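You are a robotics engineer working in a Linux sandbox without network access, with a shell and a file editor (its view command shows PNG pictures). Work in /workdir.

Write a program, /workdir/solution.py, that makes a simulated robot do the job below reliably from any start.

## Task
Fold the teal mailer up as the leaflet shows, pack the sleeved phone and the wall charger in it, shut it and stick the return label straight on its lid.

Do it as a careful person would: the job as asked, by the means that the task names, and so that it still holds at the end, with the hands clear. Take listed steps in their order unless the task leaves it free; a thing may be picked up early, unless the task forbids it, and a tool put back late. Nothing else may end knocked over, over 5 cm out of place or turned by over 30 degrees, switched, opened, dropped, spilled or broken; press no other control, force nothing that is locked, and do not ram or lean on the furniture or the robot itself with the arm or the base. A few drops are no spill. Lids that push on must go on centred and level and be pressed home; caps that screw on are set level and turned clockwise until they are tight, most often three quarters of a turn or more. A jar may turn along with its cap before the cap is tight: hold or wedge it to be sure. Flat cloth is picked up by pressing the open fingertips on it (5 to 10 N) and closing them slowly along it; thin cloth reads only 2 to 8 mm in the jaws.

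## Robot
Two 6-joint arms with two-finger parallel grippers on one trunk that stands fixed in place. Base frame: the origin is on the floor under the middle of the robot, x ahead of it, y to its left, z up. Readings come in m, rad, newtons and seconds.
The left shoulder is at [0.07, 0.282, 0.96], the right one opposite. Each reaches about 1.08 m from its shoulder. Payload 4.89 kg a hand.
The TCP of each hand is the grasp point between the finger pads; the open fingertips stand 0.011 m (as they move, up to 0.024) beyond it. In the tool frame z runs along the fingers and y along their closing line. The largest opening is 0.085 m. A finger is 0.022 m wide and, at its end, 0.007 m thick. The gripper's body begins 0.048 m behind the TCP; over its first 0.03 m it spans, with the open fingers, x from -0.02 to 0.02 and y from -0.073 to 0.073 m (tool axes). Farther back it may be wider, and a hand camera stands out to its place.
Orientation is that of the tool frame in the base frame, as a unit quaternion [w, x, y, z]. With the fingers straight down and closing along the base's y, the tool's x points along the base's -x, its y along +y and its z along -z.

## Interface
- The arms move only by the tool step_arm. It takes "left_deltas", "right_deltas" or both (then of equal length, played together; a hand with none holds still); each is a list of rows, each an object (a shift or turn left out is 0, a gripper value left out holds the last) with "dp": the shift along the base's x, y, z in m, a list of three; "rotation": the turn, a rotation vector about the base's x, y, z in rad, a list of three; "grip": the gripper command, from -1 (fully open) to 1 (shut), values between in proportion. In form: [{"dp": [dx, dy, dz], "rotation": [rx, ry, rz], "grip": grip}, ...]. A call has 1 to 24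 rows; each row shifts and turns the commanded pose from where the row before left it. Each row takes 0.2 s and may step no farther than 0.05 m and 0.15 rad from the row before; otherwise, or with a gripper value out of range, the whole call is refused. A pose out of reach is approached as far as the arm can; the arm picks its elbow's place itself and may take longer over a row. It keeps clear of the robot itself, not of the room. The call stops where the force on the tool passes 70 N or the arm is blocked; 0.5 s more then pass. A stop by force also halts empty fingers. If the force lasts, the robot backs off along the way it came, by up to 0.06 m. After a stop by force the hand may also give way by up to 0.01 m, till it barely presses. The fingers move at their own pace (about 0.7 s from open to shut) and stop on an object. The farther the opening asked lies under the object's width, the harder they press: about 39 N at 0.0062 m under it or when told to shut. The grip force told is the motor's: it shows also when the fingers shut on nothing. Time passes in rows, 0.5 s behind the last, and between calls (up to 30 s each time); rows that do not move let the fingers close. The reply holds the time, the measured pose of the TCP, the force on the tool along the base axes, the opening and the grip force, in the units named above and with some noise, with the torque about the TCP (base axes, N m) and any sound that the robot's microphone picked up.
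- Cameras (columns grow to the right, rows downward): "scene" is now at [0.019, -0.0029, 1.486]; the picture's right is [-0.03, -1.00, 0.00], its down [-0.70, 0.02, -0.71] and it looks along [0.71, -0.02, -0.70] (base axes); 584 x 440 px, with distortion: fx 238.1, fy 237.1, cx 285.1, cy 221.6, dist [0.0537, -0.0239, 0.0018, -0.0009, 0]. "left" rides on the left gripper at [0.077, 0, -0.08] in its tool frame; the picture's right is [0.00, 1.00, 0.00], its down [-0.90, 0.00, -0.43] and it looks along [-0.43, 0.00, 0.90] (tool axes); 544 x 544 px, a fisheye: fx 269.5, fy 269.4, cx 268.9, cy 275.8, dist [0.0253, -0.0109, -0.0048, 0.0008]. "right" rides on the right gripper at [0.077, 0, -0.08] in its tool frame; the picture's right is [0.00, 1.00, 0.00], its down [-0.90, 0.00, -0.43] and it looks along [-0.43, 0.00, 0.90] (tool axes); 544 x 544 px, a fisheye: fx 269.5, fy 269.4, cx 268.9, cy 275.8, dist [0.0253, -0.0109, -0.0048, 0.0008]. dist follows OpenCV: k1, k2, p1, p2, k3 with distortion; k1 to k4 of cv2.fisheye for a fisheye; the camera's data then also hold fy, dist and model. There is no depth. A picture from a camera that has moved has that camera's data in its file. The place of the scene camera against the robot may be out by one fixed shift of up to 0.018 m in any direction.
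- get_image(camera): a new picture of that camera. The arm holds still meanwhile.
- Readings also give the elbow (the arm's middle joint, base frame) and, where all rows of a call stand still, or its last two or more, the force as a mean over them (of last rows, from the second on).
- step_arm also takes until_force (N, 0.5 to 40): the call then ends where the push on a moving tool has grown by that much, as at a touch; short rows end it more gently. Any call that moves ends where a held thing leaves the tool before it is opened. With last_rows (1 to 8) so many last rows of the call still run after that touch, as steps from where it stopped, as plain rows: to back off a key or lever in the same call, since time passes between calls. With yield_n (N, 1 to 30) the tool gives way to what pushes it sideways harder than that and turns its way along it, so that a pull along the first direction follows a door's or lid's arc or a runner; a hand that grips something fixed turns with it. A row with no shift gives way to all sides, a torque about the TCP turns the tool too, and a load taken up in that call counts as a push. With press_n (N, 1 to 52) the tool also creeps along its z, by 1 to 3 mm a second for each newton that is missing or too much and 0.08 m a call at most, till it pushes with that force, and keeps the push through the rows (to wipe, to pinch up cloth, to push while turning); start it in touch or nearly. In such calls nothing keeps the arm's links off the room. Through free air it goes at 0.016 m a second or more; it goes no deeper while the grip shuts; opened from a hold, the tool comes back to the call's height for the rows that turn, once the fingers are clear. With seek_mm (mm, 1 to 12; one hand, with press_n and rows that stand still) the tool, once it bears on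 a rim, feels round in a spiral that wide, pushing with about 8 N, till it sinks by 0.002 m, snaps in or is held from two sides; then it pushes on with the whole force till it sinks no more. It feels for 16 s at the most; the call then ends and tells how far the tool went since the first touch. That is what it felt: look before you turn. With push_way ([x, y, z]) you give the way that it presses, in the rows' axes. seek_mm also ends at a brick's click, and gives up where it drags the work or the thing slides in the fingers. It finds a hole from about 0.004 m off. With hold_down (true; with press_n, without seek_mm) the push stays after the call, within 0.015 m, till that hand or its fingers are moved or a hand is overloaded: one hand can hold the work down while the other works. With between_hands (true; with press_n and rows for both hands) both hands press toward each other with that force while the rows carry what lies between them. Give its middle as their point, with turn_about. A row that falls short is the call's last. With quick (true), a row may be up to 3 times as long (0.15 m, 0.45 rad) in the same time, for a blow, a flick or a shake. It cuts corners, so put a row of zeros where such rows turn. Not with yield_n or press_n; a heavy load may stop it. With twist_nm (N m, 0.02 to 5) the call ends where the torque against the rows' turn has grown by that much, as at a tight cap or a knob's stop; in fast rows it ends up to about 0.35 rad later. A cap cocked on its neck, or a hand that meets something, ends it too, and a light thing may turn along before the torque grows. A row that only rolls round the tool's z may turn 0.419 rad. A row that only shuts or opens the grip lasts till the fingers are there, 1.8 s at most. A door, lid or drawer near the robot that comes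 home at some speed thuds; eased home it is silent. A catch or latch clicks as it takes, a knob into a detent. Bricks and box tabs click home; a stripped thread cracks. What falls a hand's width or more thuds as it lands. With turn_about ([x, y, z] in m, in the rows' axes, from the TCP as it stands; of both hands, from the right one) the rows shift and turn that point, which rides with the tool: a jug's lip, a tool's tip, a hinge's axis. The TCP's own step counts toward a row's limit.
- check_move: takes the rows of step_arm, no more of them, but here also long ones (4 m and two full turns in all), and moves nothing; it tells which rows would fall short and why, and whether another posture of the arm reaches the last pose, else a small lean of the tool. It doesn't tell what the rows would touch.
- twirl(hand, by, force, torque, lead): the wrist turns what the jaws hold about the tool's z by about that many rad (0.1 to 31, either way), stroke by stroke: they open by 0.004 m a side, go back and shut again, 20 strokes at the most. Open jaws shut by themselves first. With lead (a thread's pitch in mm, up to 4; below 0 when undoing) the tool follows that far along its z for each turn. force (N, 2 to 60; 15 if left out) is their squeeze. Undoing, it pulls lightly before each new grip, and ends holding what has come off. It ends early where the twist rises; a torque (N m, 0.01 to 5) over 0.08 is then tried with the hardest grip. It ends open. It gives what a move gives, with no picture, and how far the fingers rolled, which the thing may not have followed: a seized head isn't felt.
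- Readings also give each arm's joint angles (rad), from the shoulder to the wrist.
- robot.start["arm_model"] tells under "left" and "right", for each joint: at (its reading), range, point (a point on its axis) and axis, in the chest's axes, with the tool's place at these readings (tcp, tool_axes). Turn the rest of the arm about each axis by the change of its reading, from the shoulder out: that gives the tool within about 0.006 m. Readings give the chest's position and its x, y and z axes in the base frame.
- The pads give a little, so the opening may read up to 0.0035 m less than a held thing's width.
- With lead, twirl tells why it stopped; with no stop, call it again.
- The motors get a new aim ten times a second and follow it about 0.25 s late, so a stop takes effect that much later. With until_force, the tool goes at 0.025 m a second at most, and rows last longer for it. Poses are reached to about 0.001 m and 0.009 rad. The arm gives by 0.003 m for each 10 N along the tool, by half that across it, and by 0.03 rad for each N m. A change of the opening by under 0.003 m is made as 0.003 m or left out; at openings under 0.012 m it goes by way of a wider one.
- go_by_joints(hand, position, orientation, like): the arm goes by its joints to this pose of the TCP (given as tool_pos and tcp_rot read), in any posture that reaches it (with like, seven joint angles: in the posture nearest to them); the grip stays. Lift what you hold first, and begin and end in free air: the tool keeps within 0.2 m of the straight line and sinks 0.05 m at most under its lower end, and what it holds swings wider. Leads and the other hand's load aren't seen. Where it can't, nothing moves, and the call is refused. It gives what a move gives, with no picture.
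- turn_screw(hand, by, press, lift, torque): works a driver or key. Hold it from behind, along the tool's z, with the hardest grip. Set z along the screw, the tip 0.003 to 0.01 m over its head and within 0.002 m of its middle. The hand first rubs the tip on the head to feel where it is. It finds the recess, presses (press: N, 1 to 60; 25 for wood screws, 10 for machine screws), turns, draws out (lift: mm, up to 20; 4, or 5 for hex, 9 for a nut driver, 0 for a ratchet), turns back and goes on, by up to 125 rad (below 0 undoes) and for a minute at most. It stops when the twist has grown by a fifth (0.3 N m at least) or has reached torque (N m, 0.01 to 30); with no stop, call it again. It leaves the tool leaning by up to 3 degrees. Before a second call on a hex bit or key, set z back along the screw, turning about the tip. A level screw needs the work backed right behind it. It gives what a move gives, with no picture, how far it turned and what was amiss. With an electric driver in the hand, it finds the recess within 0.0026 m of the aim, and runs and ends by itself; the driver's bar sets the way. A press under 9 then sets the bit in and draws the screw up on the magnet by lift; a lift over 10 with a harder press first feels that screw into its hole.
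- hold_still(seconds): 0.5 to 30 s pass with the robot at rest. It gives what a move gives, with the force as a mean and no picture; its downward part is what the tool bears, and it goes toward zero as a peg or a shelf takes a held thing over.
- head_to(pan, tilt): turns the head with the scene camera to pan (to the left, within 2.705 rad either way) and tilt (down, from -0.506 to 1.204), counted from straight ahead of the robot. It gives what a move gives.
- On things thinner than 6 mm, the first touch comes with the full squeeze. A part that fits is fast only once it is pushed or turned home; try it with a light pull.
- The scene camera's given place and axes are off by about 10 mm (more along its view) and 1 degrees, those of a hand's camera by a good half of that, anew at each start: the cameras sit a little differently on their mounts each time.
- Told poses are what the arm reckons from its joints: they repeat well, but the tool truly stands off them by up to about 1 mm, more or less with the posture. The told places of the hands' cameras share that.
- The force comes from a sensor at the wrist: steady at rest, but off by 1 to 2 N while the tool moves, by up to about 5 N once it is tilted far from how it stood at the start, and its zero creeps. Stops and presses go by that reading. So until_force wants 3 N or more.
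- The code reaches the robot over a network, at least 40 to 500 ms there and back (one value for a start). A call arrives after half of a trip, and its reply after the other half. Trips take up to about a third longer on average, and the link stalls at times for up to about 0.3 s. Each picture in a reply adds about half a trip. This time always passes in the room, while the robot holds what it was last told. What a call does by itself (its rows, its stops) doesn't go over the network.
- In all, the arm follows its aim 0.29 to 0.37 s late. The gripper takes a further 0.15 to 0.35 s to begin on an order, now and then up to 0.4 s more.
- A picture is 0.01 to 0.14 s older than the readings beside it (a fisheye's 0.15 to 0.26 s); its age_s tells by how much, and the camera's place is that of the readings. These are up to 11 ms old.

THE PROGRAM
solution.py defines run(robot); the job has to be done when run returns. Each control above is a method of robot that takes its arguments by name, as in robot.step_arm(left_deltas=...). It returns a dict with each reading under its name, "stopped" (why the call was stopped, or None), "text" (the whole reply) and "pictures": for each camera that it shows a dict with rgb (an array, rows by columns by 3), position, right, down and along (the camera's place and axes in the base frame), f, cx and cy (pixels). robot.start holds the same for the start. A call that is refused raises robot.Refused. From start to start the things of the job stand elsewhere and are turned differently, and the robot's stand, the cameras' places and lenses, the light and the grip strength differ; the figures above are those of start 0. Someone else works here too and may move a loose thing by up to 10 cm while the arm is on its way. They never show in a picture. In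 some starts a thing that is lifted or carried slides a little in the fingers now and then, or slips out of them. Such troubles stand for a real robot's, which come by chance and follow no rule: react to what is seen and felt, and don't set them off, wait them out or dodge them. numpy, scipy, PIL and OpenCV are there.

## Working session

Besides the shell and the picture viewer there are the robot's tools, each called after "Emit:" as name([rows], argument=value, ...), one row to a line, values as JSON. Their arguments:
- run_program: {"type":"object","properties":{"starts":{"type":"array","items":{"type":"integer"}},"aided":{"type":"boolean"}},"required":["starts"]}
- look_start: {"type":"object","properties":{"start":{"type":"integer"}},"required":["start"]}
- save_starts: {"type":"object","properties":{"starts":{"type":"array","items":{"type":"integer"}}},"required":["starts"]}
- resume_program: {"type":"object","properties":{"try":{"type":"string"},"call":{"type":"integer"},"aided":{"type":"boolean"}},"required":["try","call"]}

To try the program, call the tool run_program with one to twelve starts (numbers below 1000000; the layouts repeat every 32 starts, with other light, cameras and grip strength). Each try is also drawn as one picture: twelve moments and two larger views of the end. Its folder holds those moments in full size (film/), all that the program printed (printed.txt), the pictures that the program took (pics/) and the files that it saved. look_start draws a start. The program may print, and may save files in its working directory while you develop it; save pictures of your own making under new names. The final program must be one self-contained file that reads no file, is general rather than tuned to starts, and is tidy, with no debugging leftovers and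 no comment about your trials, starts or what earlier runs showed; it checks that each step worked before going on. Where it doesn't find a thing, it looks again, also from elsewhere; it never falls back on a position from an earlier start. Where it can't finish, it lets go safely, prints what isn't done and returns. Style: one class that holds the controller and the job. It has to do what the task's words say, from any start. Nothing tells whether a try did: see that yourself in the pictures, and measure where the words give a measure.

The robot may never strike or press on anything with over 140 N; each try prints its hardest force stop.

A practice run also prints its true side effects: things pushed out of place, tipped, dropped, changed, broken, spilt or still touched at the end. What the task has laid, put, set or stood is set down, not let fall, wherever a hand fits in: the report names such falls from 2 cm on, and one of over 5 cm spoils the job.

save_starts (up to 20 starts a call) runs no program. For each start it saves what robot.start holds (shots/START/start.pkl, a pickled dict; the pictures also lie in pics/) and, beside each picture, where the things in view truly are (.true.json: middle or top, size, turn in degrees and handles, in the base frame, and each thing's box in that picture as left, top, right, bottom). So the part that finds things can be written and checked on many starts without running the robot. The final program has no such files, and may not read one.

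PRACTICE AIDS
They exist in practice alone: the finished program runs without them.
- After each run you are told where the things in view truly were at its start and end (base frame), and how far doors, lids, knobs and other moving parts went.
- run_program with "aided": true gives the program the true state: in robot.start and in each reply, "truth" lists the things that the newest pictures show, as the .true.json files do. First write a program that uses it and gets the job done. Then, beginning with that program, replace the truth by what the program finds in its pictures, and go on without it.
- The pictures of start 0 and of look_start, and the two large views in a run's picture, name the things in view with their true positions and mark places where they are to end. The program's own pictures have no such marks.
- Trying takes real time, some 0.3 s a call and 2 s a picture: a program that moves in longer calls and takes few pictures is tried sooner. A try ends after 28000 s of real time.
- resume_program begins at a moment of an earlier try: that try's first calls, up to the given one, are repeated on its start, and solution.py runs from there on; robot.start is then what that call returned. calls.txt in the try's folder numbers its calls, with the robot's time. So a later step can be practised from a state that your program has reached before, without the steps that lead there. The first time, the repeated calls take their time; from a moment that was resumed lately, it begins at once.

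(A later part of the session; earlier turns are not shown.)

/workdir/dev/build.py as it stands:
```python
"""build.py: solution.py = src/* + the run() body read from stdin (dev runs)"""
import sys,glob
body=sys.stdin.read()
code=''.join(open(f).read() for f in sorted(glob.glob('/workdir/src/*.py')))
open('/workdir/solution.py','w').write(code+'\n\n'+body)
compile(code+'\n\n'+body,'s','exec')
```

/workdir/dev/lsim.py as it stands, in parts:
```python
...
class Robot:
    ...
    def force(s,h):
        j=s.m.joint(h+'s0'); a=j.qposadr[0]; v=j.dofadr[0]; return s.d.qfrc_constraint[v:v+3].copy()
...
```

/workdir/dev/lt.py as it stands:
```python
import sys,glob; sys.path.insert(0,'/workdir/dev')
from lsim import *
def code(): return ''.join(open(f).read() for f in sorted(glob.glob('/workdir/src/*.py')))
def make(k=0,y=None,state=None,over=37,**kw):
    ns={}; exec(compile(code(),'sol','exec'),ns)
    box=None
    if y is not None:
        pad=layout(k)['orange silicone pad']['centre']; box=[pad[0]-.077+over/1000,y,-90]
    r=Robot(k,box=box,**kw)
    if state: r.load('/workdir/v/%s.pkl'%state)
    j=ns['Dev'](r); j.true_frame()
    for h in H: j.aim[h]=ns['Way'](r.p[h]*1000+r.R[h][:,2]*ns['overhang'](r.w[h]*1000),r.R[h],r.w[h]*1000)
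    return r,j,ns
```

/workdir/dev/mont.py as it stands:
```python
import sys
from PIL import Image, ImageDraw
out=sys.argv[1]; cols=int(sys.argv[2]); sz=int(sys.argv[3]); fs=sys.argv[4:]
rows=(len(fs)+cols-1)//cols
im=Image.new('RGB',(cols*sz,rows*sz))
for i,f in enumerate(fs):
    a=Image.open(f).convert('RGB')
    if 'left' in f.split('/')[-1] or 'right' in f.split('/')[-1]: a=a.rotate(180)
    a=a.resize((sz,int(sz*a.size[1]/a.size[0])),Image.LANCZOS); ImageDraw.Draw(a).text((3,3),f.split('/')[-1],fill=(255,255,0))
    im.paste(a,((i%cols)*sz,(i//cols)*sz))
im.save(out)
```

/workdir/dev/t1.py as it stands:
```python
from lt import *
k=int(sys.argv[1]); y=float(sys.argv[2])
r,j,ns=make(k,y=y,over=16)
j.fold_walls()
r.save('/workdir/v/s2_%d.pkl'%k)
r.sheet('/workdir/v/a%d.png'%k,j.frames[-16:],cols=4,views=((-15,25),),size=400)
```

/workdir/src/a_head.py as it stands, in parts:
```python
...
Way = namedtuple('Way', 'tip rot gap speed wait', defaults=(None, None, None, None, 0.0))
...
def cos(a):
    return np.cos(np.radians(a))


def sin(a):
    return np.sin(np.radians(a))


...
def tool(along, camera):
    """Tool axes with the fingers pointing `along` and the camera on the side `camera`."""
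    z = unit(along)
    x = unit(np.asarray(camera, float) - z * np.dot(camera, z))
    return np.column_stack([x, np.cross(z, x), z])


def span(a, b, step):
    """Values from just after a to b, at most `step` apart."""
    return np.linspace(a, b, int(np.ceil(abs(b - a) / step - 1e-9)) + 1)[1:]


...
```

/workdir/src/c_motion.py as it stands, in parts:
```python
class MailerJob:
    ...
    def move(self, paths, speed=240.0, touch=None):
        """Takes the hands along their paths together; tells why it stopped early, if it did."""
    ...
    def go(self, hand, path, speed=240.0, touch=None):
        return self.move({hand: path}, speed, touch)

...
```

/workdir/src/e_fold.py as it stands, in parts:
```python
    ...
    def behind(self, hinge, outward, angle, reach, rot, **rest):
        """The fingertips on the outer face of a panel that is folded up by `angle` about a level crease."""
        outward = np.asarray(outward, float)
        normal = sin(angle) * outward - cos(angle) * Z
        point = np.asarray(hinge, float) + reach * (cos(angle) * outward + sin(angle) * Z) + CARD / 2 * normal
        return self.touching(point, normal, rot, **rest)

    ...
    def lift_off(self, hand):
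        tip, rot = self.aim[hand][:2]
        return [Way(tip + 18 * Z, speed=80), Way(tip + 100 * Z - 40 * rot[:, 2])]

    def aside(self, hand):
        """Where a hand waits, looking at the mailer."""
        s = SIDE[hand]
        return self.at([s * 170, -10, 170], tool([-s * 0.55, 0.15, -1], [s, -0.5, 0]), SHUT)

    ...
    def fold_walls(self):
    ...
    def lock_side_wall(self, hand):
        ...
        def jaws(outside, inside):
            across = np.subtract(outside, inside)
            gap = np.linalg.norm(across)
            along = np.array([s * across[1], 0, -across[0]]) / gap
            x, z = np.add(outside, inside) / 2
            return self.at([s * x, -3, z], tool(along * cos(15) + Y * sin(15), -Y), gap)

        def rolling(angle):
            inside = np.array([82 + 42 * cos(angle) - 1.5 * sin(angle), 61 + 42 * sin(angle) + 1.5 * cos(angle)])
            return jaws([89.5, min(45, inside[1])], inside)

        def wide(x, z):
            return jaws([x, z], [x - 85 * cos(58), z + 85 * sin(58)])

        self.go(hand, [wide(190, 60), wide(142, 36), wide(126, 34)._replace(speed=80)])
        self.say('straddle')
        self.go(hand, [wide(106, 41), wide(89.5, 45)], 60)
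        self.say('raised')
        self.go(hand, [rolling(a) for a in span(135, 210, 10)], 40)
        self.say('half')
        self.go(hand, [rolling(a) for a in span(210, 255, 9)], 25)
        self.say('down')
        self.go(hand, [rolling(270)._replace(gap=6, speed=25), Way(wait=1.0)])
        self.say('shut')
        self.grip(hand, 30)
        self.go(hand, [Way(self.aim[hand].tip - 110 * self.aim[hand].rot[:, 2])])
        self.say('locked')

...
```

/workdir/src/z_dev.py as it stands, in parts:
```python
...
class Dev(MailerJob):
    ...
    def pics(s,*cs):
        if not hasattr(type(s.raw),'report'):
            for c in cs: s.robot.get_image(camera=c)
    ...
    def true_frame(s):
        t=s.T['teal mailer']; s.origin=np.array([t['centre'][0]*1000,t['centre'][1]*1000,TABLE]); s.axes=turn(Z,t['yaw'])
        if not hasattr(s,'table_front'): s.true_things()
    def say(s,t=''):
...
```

```bash
cd /workdir && python3 - <<'EOF'
p='src/e_fold.py'; t=open(p).read()
a=t.index("        def rolling(angle):"); b=t.index("        self.go(hand, [rolling(270)")
t=t[:a]+'''        def rolling(angle):
            inside = np.array([82 + 37 * cos(angle) - 1.5 * sin(angle), 61 + 37 * sin(angle) + 1.5 * cos(angle)])
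            return jaws([90.0, min(43, inside[1])], inside)

        def nearing(x, z):
            return jaws([x + 35, z - 52], [x, z])

        self.go(hand, [nearing(165, 112), nearing(125, 94), nearing(85, 93)._replace(speed=90), rolling(128)._replace(speed=70)])
        self.say('raised')
        self.go(hand, [rolling(a) for a in span(128, 210, 10)], 40)
        self.say('half')
        self.go(hand, [rolling(a) for a in span(210, 255, 9)], 25)
        self.say('down')
'''+t[b:]
open(p,'w').write(t)
EOF
cd dev && time python3 t1.py 0 -0.15 | tail -42
```

```text
106.3 #31 raised: rFE=92 rO=43 rT=36 rI=9 box(-0 0 y0 t0) l(-17 7 5)F(-0 -0 23)w1 r(190 -20 130)F(0 0 0)w2
        l.pad-base:23 r.pad-rI:3
109.7 #32 back up: B=89 rI=8 box(0 -0 y-0 t0) l(-16 7 5)F(-0 -0 23)w1 r(106 65 126)F(0 0 -0)w1
        l.pad-base:23 r.fol-rW:0
113.9 #33 front up: F=90 rT=35 box(0 0 y0 t0) l(-16 7 5)F(-0 -0 23)w1 r(30 -63 51)F(0 -1 -1)w2
        l.pad-base:23 r.fol-rW:0 r.pad-F:1
115.5 #34 upright:  box(0 0 y0 t0) l(-16 7 5)F(-0 -0 23)w1 r(190 -90 120)F(0 0 0)w2
        l.pad-base:23 r.pad-F:1
118.1 #35 raised: rO=83 rT=44 rI=15 box(-0 0 y-0 t0) l(-16 7 5)F(-0 -0 23)w1 r(79 -3 66)F(7 -1 3)w57
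        l.pad-base:23 r.pad-rI:2 r.pad-rO:7
120.5 #36 half: rO=88 rT=78 rI=47 box(-1 0 y-0 t0) l(-17 7 5)F(-0 -0 23)w1 r(71 -2 43)F(1 -0 4)w40
        l.pad-base:23 r.pad-rO:7 r.pad-rI:4
122.1 #37 down: rFE=90 rBE=89 rO=89 rT=74 rI=95 box(-1 0 y-0 t0) l(-17 7 5)F(-0 -0 23)w1 r(82 -2 28)F(0 0 5)w16
        l.pad-base:23 r.pad-rO:5 r.pad-rI:4
   >> sound: a click
123.9 #38 shut: B=88 Lid=1 rBE=90 rT=90 rI=91 box(-0 0 y0 t0) l(-16 7 5)F(0 -0 23)w1 r(85 -2 26)F(-0 0 5)w9
        l.pad-base:23 r.pad-rO:9 r.pad-rI:32
126.1 #40 locked: rO=90 rT=89 rI=90 box(-0 0 y0 t0) l(-16 7 5)F(-0 -0 23)w1 r(87 -32 131)F(0 0 0)w30
        l.pad-base:23 r.pad-rO:7 r.pad-rI:8
130.1 #41 lid back: B=81 Lid=-47 box(-0 0 y0 t0) l(-16 7 5)F(-0 0 23)w1 r(45 128 113)F(0 -1 1)w1
        l.pad-base:23 r.pad-Lid:2
131.1 #42 lid free: B=82 Lid=-15 rBE=89 box(-0 0 y0 t0) l(-16 7 5)F(-0 0 23)w1 r(45 50 153)F(0 0 0)w2
        l.pad-base:23 r.pad-Lid:2
140.1 #45 ready: B=83 lBE=91 rBE=90 box(-1 0 y0 t0) l(-235 -51 -24)F(0 0 0)w1 r(18 7 5)F(1 -1 24)w1
        l.pad-base:23 r.pad-base:25
144.7 #46 up: lFE=90 lO=84 lT=6 lI=6 box(-1 1 y-0 t0) l(-100 -8 102)F(-1 -0 -1)w1 r(17 8 5)F(1 -0 23)w1
        r.pad-base:24 l.fol-lI:2 l.pad-lI:1
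149.5 #47 over: lO=90 lT=83 lI=28 box(-0 1 y-0 t0) l(-43 -8 53)F(1 0 3)w1 r(17 8 5)F(0 -0 23)w1
        r.pad-base:23 l.pad-lI:4
151.7 #48 raised: lO=43 lT=40 lI=4 rW=1 box(-0 1 y-0 t0) l(-190 -20 130)F(0 0 0)w2 r(17 8 5)F(0 -0 23)w1
        r.pad-base:23 l.pad-lI:3
154.5 #49 raised: lO=88 lT=45 lI=7 box(0 0 y0 t0) l(-76 -3 67)F(-3 -0 2)w56 r(17 7 5)F(0 -0 23)w1
        r.pad-base:23 l.pad-lI:2 l.pad-lO:3
156.9 #50 half: lO=89 lT=87 lI=37 box(0 -0 y0 t0) l(-71 -3 43)F(-0 -0 4)w39 r(17 7 5)F(0 -0 23)w1
        r.pad-base:23 l.pad-lO:5 l.pad-lI:4
158.5 #51 down: lO=90 lT=86 lI=83 box(0 0 y0 t0) l(-81 -2 27)F(0 0 5)w16 r(17 7 5)F(0 -0 23)w1
        r.pad-base:23 l.pad-lO:5 l.pad-lI:4
   >> sound: a click
160.3 #52 shut: Lid=-14 lBE=89 lO=89 lT=90 lI=91 box(0 -0 y-0 t0) l(-85 -2 26)F(2 1 4)w9 r(17 7 5)F(-0 -0 23)w1
        r.pad-base:23 l.pad-lO:9 l.pad-lI:17
162.5 #54 locked: lBE=90 lO=90 lT=89 lI=90 box(0 -0 y-0 t0) l(-87 -32 131)F(0 0 0)w30 r(17 7 5)F(-0 -0 23)w1
        r.pad-base:23 l.pad-lO:6 l.pad-lI:12
real	0m25.377s
user	0m25.171s
sys	0m0.146s
```

```bash
cd /workdir && python3 dev/build.py <<'EOF'
def run(robot):
    j=Dev(robot); j.pics('scene'); j.true_frame(); j.table_front=630
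    say=j.say
    def s2(t):
        say(t)
        if t in('on wall','upright','shut','locked','lid free'): j.pics('left','right')
    j.say=s2
    j.fold_walls()
    j.move({'right':j.lift_off('right')+[j.aside('right')],'left':[j.aside('left')]}); j.pics('left','right','scene'); say('end')
EOF
```

```text
(no output)
```

Emit:
resume_program(try="027_start0", call=11, aided=true)

```text
start 0: the program ran to its end; ended at 202 s after 80 calls; force stops 0; side effects: none; picture: runs/030_start0/film.png
truly, at the start (base frame, m): teal mailer middle [0.759, -0.109, 0.741], turned -109.0 degrees; sleeved phone middle [0.713, 0.157, 0.748], turned 75.0 degrees; teal mailer inside top [0.763, -0.111, 0.743], turned -109.0 degrees; wall charger middle [0.907, 0.265, 0.751], turned -97.0 degrees; return label middle [0.878, 0.15, 0.793], turned -120.0 degrees; teal mailer right front ear middle [0.648, -0.186, 0.741], turned to -0.0 degrees (shut 90.0, open 0.0); teal mailer right inner wall middle [0.701, -0.281, 0.741], turned to 0.0 degrees (shut 90.0, open 0.0); teal mailer right wall top middle [0.711, -0.251, 0.741], turned to 0.0 degrees (shut 90.0, open 0.0); teal mailer right outer wall middle [0.721, -0.221, 0.741], turned to -0.0 degrees (shut 90.0, open 0.0); orange silicone pad middle [0.707, 0.423, 0.753], turned -90.0 degrees; teal mailer right back ear middle [0.8, -0.237, 0.741], turned to 0.0 degrees (shut 90.0, open 0.0); teal mailer front wall middle [0.682, -0.083, 0.741], turned to 0.0 degrees (shut 90.0, open 0.0); pressure plate middle [0.795, 0.423, 0.755], turned -90.0 degrees; grey press parts mat middle [0.811, 0.423, 0.745], turned -90.0 degrees; brass thumb nut middle [0.717, 0.524, 0.748], turned -90.0 degrees;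 teal mailer back wall middle [0.836, -0.135, 0.741], turned to -0.0 degrees (shut 90.0, open 0.0)
truly, at the end (base frame, m): teal mailer middle [0.645, -0.151, 0.741], turned -92.0 degrees; sleeved phone middle [0.713, 0.157, 0.748], turned 75.0 degrees; teal mailer inside top [0.649, -0.151, 0.743], turned -92.0 degrees; wall charger middle [0.907, 0.265, 0.751], turned -97.0 degrees; return label middle [0.878, 0.15, 0.793], turned -120.0 degrees; teal mailer right inner wall middle [0.642, -0.263, 0.804], turned to 60.2 degrees (shut 90.0, open 0.0); teal mailer left inner wall middle [0.649, -0.05, 0.808], turned to 63.2 degrees (shut 90.0, open 0.0); teal mailer left wall top middle [0.649, -0.026, 0.79], turned to 33.8 degrees (shut 90.0, open 0.0); teal mailer right wall top middle [0.641, -0.284, 0.782], turned to 40.7 degrees (shut 90.0, open 0.0); teal mailer right lid wing middle [0.74, -0.252, 0.841], turned to 9.2 degrees (shut 90.0, open 0.0); teal mailer left lid wing middle [0.749, -0.057, 0.84], turned to 0.0 degrees (shut 90.0, open 0.0); teal mailer left outer wall middle [0.649, -0.045, 0.764], turned to 51.0 degrees (shut 90.0, open 0.0); teal mailer left front ear middle [0.615, -0.064, 0.772], turned to 86.4 degrees (shut 90.0, open 0.0); teal mailer right outer wall middle [0.642, -0.262, 0.76], turned to 40.2 degrees (shut 90.0, open 0.0); teal mailer right front ear middle [0.609, -0.236, 0.772], turned to 87.1 degrees (shut 90.0, open 0.0); teal mailer left back ear middle [0.692, -0.066, 0.776], turned to 84.2 degrees (shut 90.0, open 0.0)
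truly, parts that move: teal mailer right front ear turns from 90 (shut) to 0 (open) degrees: -0 at the start, -43.6 to 155.2 on the way, 87.1 at the end; teal mailer right inner wall turns from 90 (shut) to 0 (open) degrees: 0 at the start, 0 to 110.1 on the way, 60.2 at the end; teal mailer right wall top turns from 90 (shut) to 0 (open) degrees: 0 at the start, 0 to 76.2 on the way, 40.7 at the end; teal mailer right outer wall turns from 90 (shut) to 0 (open) degrees: -0 at the start, -0 to 94.1 on the way, 40.2 at the end; teal mailer right back ear turns from 90 (shut) to 0 (open) degrees: 0 at the start, -32.2 to 153.3 on the way, 79.8 at the end; teal mailer front wall turns from 90 (shut) to 0 (open) degrees: 0 at the start, -0.6 to 150.9 on the way, 82.7 at the end; teal mailer back wall turns from 90 (shut) to 0 (open) degrees: -0 at the start, -0.4 to 150.7 on the way, 64.2 at the end; teal mailer left outer wall turns from 90 (shut) to 0 (open) degrees: -0 at the start, -0 to 91.7 on the way, 51 at the end
w0
133.1 #38 raised: rBE=84 rT=32 rI=25 rFE=87 box(-0 1 y0 t0) l(-19 6 6)F(-3 -4 25)w0 r(190 -20 131)F(-1 1 1)w0
136.8 #40 back up: B=88 box(0 0 y0 t0) l(-19 5 6)F(-2 -3 25)w0 r(106 65 127)F(-0 1 -0)w0
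141.1 #41 front up: rO=50 B=82 F=93 rFE=88 box(0 0 y0 t0) l(-19 5 6)F(-2 -3 25)w0 r(29 -61 52)F(-1 -2 -1)w0
142.9 #42 upright: F=84 rFE=87 box(0 0 y0 t0) l(-19 5 6)F(-3 -4 25)w0 r(190 -90 120)F(-1 1 0)w0
145.8 #45 raised: rBE=90 rO=90 rI=26 B=81 rFE=90 box(0 0 y0 t0) l(-19 5 6)F(-2 -4 25)w0 r(75 -2 67)F(3 1 2)w56
148.4 #46 half: rBE=98 rO=91 rT=75 rI=50 rFE=102 box(0 0 y0 t0) l(-19 5 6)F(-2 -3 25)w0 r(70 -2 42)F(1 1 4)w39
   >> stopped in row 5 (right hand): the held thing left the tool; the commanded pose is now the measured one
150.7 #47 down: rBE=91 rO=90 rT=76 rI=92 rFE=90 box(0 0 y0 t0) l(-19 5 6)F(0 -1 3)w0 r(82 -2 27)F(1 1 2)w16
152.8 #48 shut: rBE=90 rT=70 rI=110 B=82 box(0 0 y0 t0) l(-20 5 7)F(1 -0 3)w0 r(85 -2 27)F(-4 1 7)w9
156.2 #52 locked: rBE=84 rO=89 rT=41 rI=60 rFE=87 box(1 0 y0 t0) l(-20 5 7)F(1 -0 3)w0 r(88 -31 131)F(-1 0 0)w30
161.5 #55 lid back: B=52 Lid=-1 box(1 0 y0 t0) l(-20 5 7)F(1 -1 3)w0 r(45 129 113)F(-1 0 1)w0
162.6 #56 lid free: B=60 box(1 0 y0 t0) l(-20 5 7)F(1 -2 4)w0 r(45 50 153)F(-1 0 -0)w0
165.5 #59 resync left [ -1.5   0.8 -12.7]: rO=51 box(1 0 y0 t0) l(-169 -8 183)F(2 -0 0)w0 r(170 -10 171)F(-1 1 1)w0
172.1 #62 ready: rBE=78 rO=41 rT=34 rI=85 B=63 box(-0 1 y0 t0) l(-236 -53 -24)F(2 -1 1)w0 r(20 6 6)F(-2 -7 27)w0
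176.8 #63 up: lO=83 lT=7 rO=40 lI=6 lFE=88 rI=83 B=64 box(-0 1 y0 t0) l(-99 -9 104)F(1 -0 1)w0 r(20 6 6)F(-2 -7 28)w0
181.8 #64 over: lO=92 rBE=79 lT=64 lI=50 lBE=99 lFE=103 rI=82 F=83 box(-0 1 y0 t0) l(-44 -9 53)F(1 -0 4)w0 r(21 6 6)F(-1 -6 27)w0
184.2 #65 raised: lI=25 rT=37 lBE=86 lFE=86 box(-0 1 y0 t0) l(-191 -21 129)F(2 -0 1)w0 r(21 6 6)F(-1 -6 28)w0
187.2 #67 raised: lO=88 lT=34 rT=38 lBE=89 lFE=89 box(0 0 y0 t0) l(-75 -4 66)F(-0 -1 2)w56 r(21 5 6)F(-1 -6 27)w0
190.4 #68 half: lO=90 rBE=80 lT=60 lI=68 lBE=95 lFE=90 rI=81 box(0 0 y0 t0) l(-71 -4 42)F(1 1 2)w38 r(21 5 6)F(-1 -5 27)w0
192.2 #69 down: lO=89 lT=49 lI=107 lBE=89 lFE=89 box(0 0 y0 t0) l(-79 -4 34)F(6 0 17)w22 r(21 6 6)F(-1 -5 27)w0
194.2 #70 shut: lO=90 lT=48 lI=115 box(0 0 y0 t0) l(-81 -4 33)F(17 -1 15)w18 r(21 6 6)F(-1 -5 27)w0
197.9 #74 locked: lO=89 lT=34 lI=63 rT=39 lFE=86 box(0 0 y0 t0) l(-87 -33 130)F(1 0 -0)w30 r(21 6 6)F(-1 -5 27)w0
201.6 #80 end: lO=51 rT=41 lBE=84 rI=60 box(0 0 y0 t0) l(-170 -11 169)F(2 -0 0)w0 r(170 -10 171)F(-1 -0 0)w0
```

```bash
cd /workdir && head -32 runs/030_start0/printed.txt; ls runs/030_start0/pics | grep png | tail -32
```

```text
 25.1 #3 tipped:  box(0 -2 y0 t18) l(-20 -86 -15)F(0 -1 1)w0 r(165 163 22)F(1 -0 0)w0
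 26.4 #4 under: F=-1 box(0 -2 y0 t18) l(-20 -86 -15)F(1 -1 1)w0 r(104 164 22)F(0 0 1)w0
 29.6 #5 held: rW=18 B=12 Lid=5 box(0 -2 y0 t0) l(25 5 12)F(-2 0 29)w0 r(104 163 22)F(-0 -0 1)w0
 36.1 #7 raised: rW=10 B=55 Lid=1 box(0 -2 y0 t0) l(25 5 12)F(-2 0 29)w0 r(104 126 87)F(0 0 1)w0
 41.8 #8 held: rW=9 box(0 -3 y0 t0) l(-182 21 4)F(-2 -8 30)w0 r(165 160 98)F(-0 1 0)w0
 46.7 #9 on wall: B=121 box(0 -3 y0 t0) l(-182 21 4)F(-1 -8 30)w0 r(-20 35 49)F(1 1 2)w0
 50.9 #12 over: rBE=-32 lBE=-32 B=151 box(0 -3 y0 t0) l(-181 21 4)F(-1 -6 28)w0 r(-20 15 30)F(-1 3 31)w0
 55.8 #13 back wall: rBE=-14 lBE=-14 box(0 -3 y0 t0) l(-181 21 4)F(-2 -8 30)w0 r(170 114 118)F(0 1 0)w0
 63.4 #16 held: B=81 box(0 0 y0 t0) l(-35 -126 -26)F(1 -1 0)w0 r(22 25 5)F(-0 -5 29)w0
 70.7 #18 over: lFE=-44 F=151 rFE=-44 box(-0 2 y-1 t0) l(-20 -13 24)F(-2 -2 17)w0 r(22 26 5)F(0 -1 28)w0
 72.7 #19 front wall: lFE=-18 F=84 rFE=-18 box(-0 2 y-1 t0) l(-60 -110 70)F(1 -1 0)w0 r(22 26 5)F(0 -2 28)w0
 83.3 #22 over: lBE=154 B=74 box(0 0 y0 t0) l(-56 31 24)F(0 -1 2)w0 r(22 24 5)F(0 -1 28)w0
 91.7 #24 over: lBE=86 lFE=154 B=73 F=76 box(0 0 y0 t0) l(-56 -32 24)F(1 0 1)w0 r(22 24 5)F(-0 -1 28)w0
 93.4 #25 ears: lFE=86 box(0 0 y0 t0) l(-151 -20 50)F(2 -1 1)w0 r(22 24 5)F(1 -1 28)w0
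108.5 #30 over: rBE=153 box(0 0 y0 t0) l(-20 5 6)F(-3 -5 25)w0 r(56 32 25)F(0 0 1)w0
116.8 #32 over: rBE=84 rFE=155 box(0 0 y0 t0) l(-20 5 6)F(-2 -5 25)w0 r(56 -31 25)F(1 1 1)w0
118.6 #33 ears: rFE=87 box(0 0 y0 t0) l(-20 6 6)F(-3 -5 25)w0 r(150 -20 51)F(-0 1 1)w0
121.1 #35 ready:  box(0 0 y0 t0) l(-20 6 6)F(-2 -4 24)w0 r(235 -43 -23)F(-0 1 -0)w0
125.8 #36 up: rBE=87 rO=83 rT=7 rI=6 box(-0 1 y0 t0) l(-20 6 6)F(-3 -4 25)w0 r(99 -8 104)F(0 1 0)w0
130.8 #37 over: rBE=108 rO=94 rT=61 rI=50 rFE=107 box(-0 1 y0 t0) l(-19 6 6)F(-2 -4 25)w0 r(44 -7 53)F(-1 2 4)w0
133.1 #38 raised: rBE=84 rT=32 rI=25 rFE=87 box(-0 1 y0 t0) l(-19 6 6)F(-3 -4 25)w0 r(190 -20 131)F(-1 1 1)w0
136.8 #40 back up: B=88 box(0 0 y0 t0) l(-19 5 6)F(-2 -3 25)w0 r(106 65 127)F(-0 1 -0)w0
141.1 #41 front up: rO=50 B=82 F=93 rFE=88 box(0 0 y0 t0) l(-19 5 6)F(-2 -3 25)w0 r(29 -61 52)F(-1 -2 -1)w0
142.9 #42 upright: F=84 rFE=87 box(0 0 y0 t0) l(-19 5 6)F(-3 -4 25)w0 r(190 -90 120)F(-1 1 0)w0
145.8 #45 raised: rBE=90 rO=90 rI=26 B=81 rFE=90 box(0 0 y0 t0) l(-19 5 6)F(-2 -4 25)w0 r(75 -2 67)F(3 1 2)w56
148.4 #46 half: rBE=98 rO=91 rT=75 rI=50 rFE=102 box(0 0 y0 t0) l(-19 5 6)F(-2 -3 25)w0 r(70 -2 42)F(1 1 4)w39
   >> stopped in row 5 (right hand): the held thing left the tool; the commanded pose is now the measured one
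150.7 #47 down: rBE=91 rO=90 rT=76 rI=92 rFE=90 box(0 0 y0 t0) l(-19 5 6)F(0 -1 3)w0 r(82 -2 27)F(1 1 2)w16
152.8 #48 shut: rBE=90 rT=70 rI=110 B=82 box(0 0 y0 t0) l(-20 5 7)F(1 -0 3)w0 r(85 -2 27)F(-4 1 7)w9
156.2 #52 locked: rBE=84 rO=89 rT=41 rI=60 rFE=87 box(1 0 y0 t0) l(-20 5 7)F(1 -0 3)w0 r(88 -31 131)F(-1 0 0)w30
161.5 #55 lid back: B=52 Lid=-1 box(1 0 y0 t0) l(-20 5 7)F(1 -1 3)w0 r(45 129 113)F(-1 0 1)w0
162.6 #56 lid free: B=60 box(1 0 y0 t0) l(-20 5 7)F(1 -2 4)w0 r(45 50 153)F(-1 0 -0)w0
015_scene.png
027_left.png
029_right.png
033_scene.png
041_scene.png
051_scene.png
060_scene.png
067_scene.png
072_left.png
073_right.png
079_left.png
080_right.png
083_left.png
084_right.png
088_left.png
089_right.png
091_scene.png
098_scene.png
104_left.png
105_right.png
108_left.png
109_right.png
111_left.png
112_right.png
113_scene.png
```

```bash
cd /workdir && sed -n 18,30p runs/030_start0/calls.txt; python3 dev/mont.py v/a.png 3 544 runs/030_start0/pics/027_left.png runs/030_start0/pics/029_right.png runs/030_start0/pics/072_left.png runs/030_start0/pics/079_left.png runs/030_start0/pics/080_right.png runs/030_start0/pics/084_right.png;  python3 dev/build.py <<'EOF'
def run(robot):
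    j=Dev(robot); j.pics('scene'); j.true_frame(); j.table_front=630
    j.say('start')
    def on_wall(angle, x=-20.0, reach=48.0):
        rot = tool([-cos(62), 0, -sin(62)], [-0.5, 0.85, 0.2])
        return j.behind([x, 52.5, 1.5], Y, angle, reach - max(angle - 135, 0) / 6, rot)
    for dz in range(6):
        j.go('right',[Way(j.aim['right'].tip-4*Z),Way(wait=0.6)],50); j.say('down')
        if j.force('right')[2]>55: break
    j.pics('left','right')
    j.go('right',[on_wall(a) for a in (150,126)]+[on_wall(126,20,80),on_wall(124,75,94)],100); j.say('back')
    rot=tool([-cos(32), 0, -sin(32)], [0, sin(70), cos(70)])
    j.go('right',[j.behind([92,52.5,1.5],Y,a,175-.65*a,rot) for a in (124,105,86,68)]+[j.behind([170,52.5,1.5],Y,68,130,rot)],100); j.say('free')
    j.pics('scene'); j.say('free')
EOF
```

```text
18 36.1 s step_arm
19 41.8 s step_arm
20 46.7 s step_arm
21 46.8 s get_image
22 46.9 s get_image
23 50.9 s step_arm
24 55.8 s step_arm
25 55.9 s get_image
26 61.7 s step_arm
27 63.4 s step_arm
28 69.0 s step_arm
29 70.7 s step_arm
30 72.7 s step_arm
```

View /workdir/v/a.png

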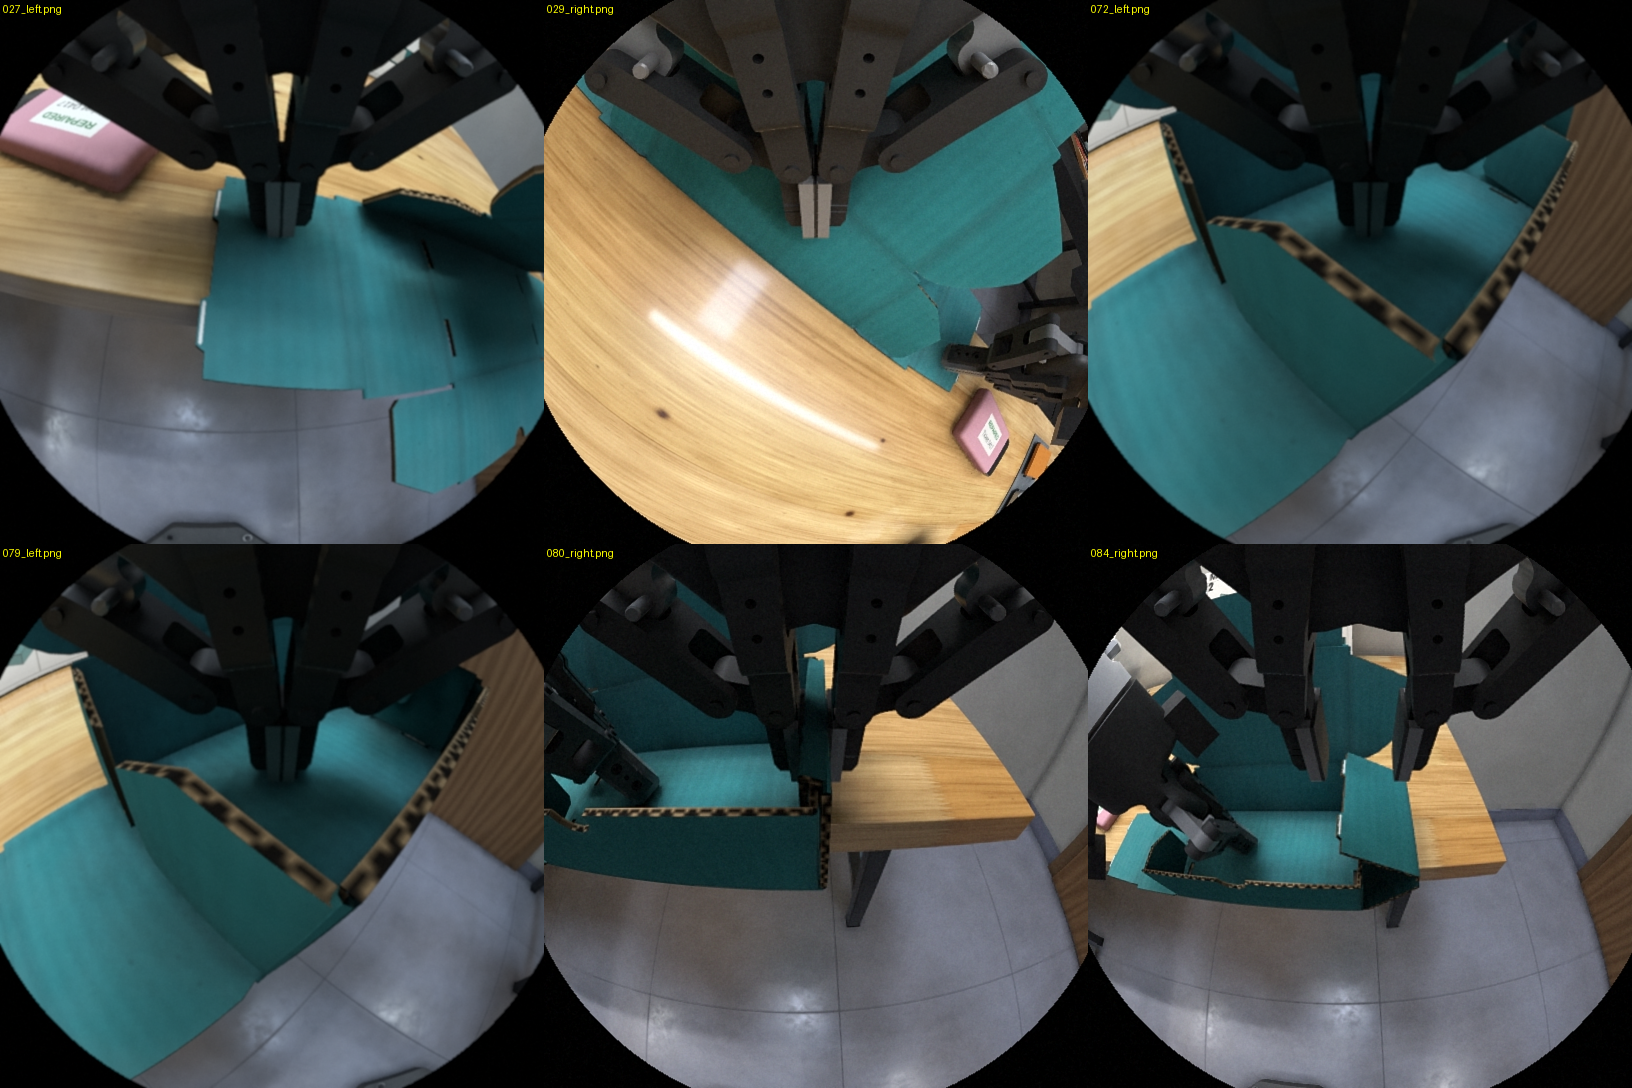

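Emit:
resume_program(try="030_start0", call=23, aided=true)

```text
start 0: the program ran to its end; ended at 67 s after 12 calls; force stops 0; side effects: rp box left inner is still touched; picture: runs/031_start0/film.png
truly, at the start (base frame, m): teal mailer middle [0.759, -0.109, 0.741], turned -109.0 degrees; sleeved phone middle [0.713, 0.157, 0.748], turned 75.0 degrees; teal mailer inside top [0.763, -0.111, 0.743], turned -109.0 degrees; wall charger middle [0.907, 0.265, 0.751], turned -97.0 degrees; return label middle [0.878, 0.15, 0.793], turned -120.0 degrees; teal mailer right front ear middle [0.648, -0.186, 0.741], turned to -0.0 degrees (shut 90.0, open 0.0); teal mailer right inner wall middle [0.701, -0.281, 0.741], turned to 0.0 degrees (shut 90.0, open 0.0); teal mailer right wall top middle [0.711, -0.251, 0.741], turned to 0.0 degrees (shut 90.0, open 0.0); teal mailer right outer wall middle [0.721, -0.221, 0.741], turned to -0.0 degrees (shut 90.0, open 0.0); orange silicone pad middle [0.707, 0.423, 0.753], turned -90.0 degrees; teal mailer right back ear middle [0.8, -0.237, 0.741], turned to 0.0 degrees (shut 90.0, open 0.0); teal mailer front wall middle [0.682, -0.083, 0.741], turned to 0.0 degrees (shut 90.0, open 0.0); pressure plate middle [0.795, 0.423, 0.755], turned -90.0 degrees; grey press parts mat middle [0.811, 0.423, 0.745], turned -90.0 degrees; brass thumb nut middle [0.717, 0.524, 0.748], turned -90.0 degrees; teal mailer back wall middle [0.836, -0.135, 0.741], turned to -0.0 degrees (shut 90.0, open 0.0)
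truly, at the end (base frame, m): teal mailer middle [0.642, -0.15, 0.742], turned -91.0 degrees; sleeved phone middle [0.713, 0.157, 0.748], turned 75.0 degrees; teal mailer inside top [0.646, -0.15, 0.743], turned -91.0 degrees; wall charger middle [0.907, 0.265, 0.751], turned -97.0 degrees; return label middle [0.878, 0.15, 0.793], turned -120.0 degrees; teal mailer left inner wall middle [0.645, 0.032, 0.741], turned to 0.3 degrees (shut 90.0, open 0.0); teal mailer left wall top middle [0.645, 0.0, 0.741], turned to -0.3 degrees (shut 90.0, open 0.0); teal mailer left outer wall middle [0.644, -0.032, 0.742], turned to 0.0 degrees (shut 90.0, open 0.0); teal mailer left back ear middle [0.707, -0.05, 0.772], turned to -44.3 degrees (shut 90.0, open 0.0); teal mailer left lid wing middle [0.675, -0.052, 0.849], turned to 0.0 degrees (shut 90.0, open 0.0); teal mailer right lid wing middle [0.669, -0.248, 0.848], turned to 9.3 degrees (shut 90.0, open 0.0); teal mailer left front ear middle [0.564, -0.041, 0.741], turned to 0.0 degrees (shut 90.0, open 0.0); teal mailer right back ear middle [0.704, -0.252, 0.772], turned to -44.3 degrees (shut 90.0, open 0.0); teal mailer right inner wall middle [0.639, -0.331, 0.742], turned to 0.0 degrees (shut 90.0, open 0.0); teal mailer right wall top middle [0.64, -0.3, 0.742], turned to 0.0 degrees (shut 90.0, open 0.0); teal mailer right outer wall middle [0.64, -0.267, 0.742], turned to 0.0 degrees (shut 90.0, open 0.0)
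truly, parts that move: teal mailer right front ear turns from 90 (shut) to 0 (open) degrees: -0 at the start, -0 to -0 on the way, 0 at the end; teal mailer right inner wall turns from 90 (shut) to 0 (open) degrees: 0 at the start, 0 to 0 on the way, 0 at the end; teal mailer right wall top turns from 90 (shut) to 0 (open) degrees: 0 at the start, 0 to 0 on the way, 0 at the end; teal mailer right outer wall turns from 90 (shut) to 0 (open) degrees: -0 at the start, -0 to -0 on the way, 0 at the end; teal mailer right back ear turns from 90 (shut) to 0 (open) degrees: 0 at the start, -78.8 to 0 on the way, -44.3 at the end; teal mailer front wall turns from 90 (shut) to 0 (open) degrees: 0 at the start, -0.6 to 0 on the way, -0.6 at the end; teal mailer back wall turns from 90 (shut) to 0 (open) degrees: -0 at the start, -0.4 to 165.8 on the way, 101 at the end; teal mailer left outer wall turns from 90 (shut) to 0 (open) degrees: -0 at the start, -0 to 0.1 on the way, 0 at the end
 50.9 #1 start: B=151 Lid=1 lBE=-33 F=-1 rBE=-33 rW=9 box(0 0 y0 t0) l(-182 24 3)F(-1 -6 28)w0 r(-20 17 30)F(-1 3 31)w0
 52.6 #2 down: B=156 lBE=-52 rBE=-52 box(0 0 y0 t0) l(-182 24 3)F(-1 -6 28)w0 r(-20 17 25)F(-0 -2 31)w0
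 54.1 #3 down: B=163 lBE=-77 rBE=-77 box(0 0 y0 t0) l(-182 24 3)F(-1 -6 28)w0 r(-20 15 20)F(-0 -6 30)w0
 55.6 #4 down: lBE=-79 rBE=-79 box(0 0 y0 t0) l(-182 24 3)F(-1 -5 28)w0 r(-20 15 19)F(-0 -8 38)w0
 57.2 #5 down: B=164 box(0 0 y0 t0) l(-182 24 4)F(-0 -5 28)w0 r(-20 15 18)F(0 -9 44)w0
 58.8 #6 down: B=165 box(0 0 y0 t0) l(-182 24 4)F(-0 -5 27)w0 r(-20 15 17)F(0 -11 51)w0
 60.3 #7 down: B=166 box(0 0 y0 t0) l(-182 24 4)F(-0 -4 27)w0 r(-20 15 17)F(-0 -13 57)w0
 63.2 #10 resync right [ 1.8 -0.5 13.6]: B=129 lBE=-44 rBE=-44 box(0 0 y0 t0) l(-182 24 3)F(-2 -7 29)w0 r(75 8 73)F(-0 0 1)w0
 63.2 #10 back:  box(0 0 y0 t0) l(-182 24 3)F(-2 -7 29)w0 r(75 8 73)F(-0 0 1)w0
 67.0 #11 free: B=101 box(0 0 y0 t0) l(-182 24 3)F(-2 -7 29)w0 r(169 114 117)F(-0 -0 1)w0
 67.0 #12 free:  box(0 0 y0 t0) l(-182 24 3)F(-2 -7 29)w0 r(169 114 117)F(-0 -0 1)w0
```

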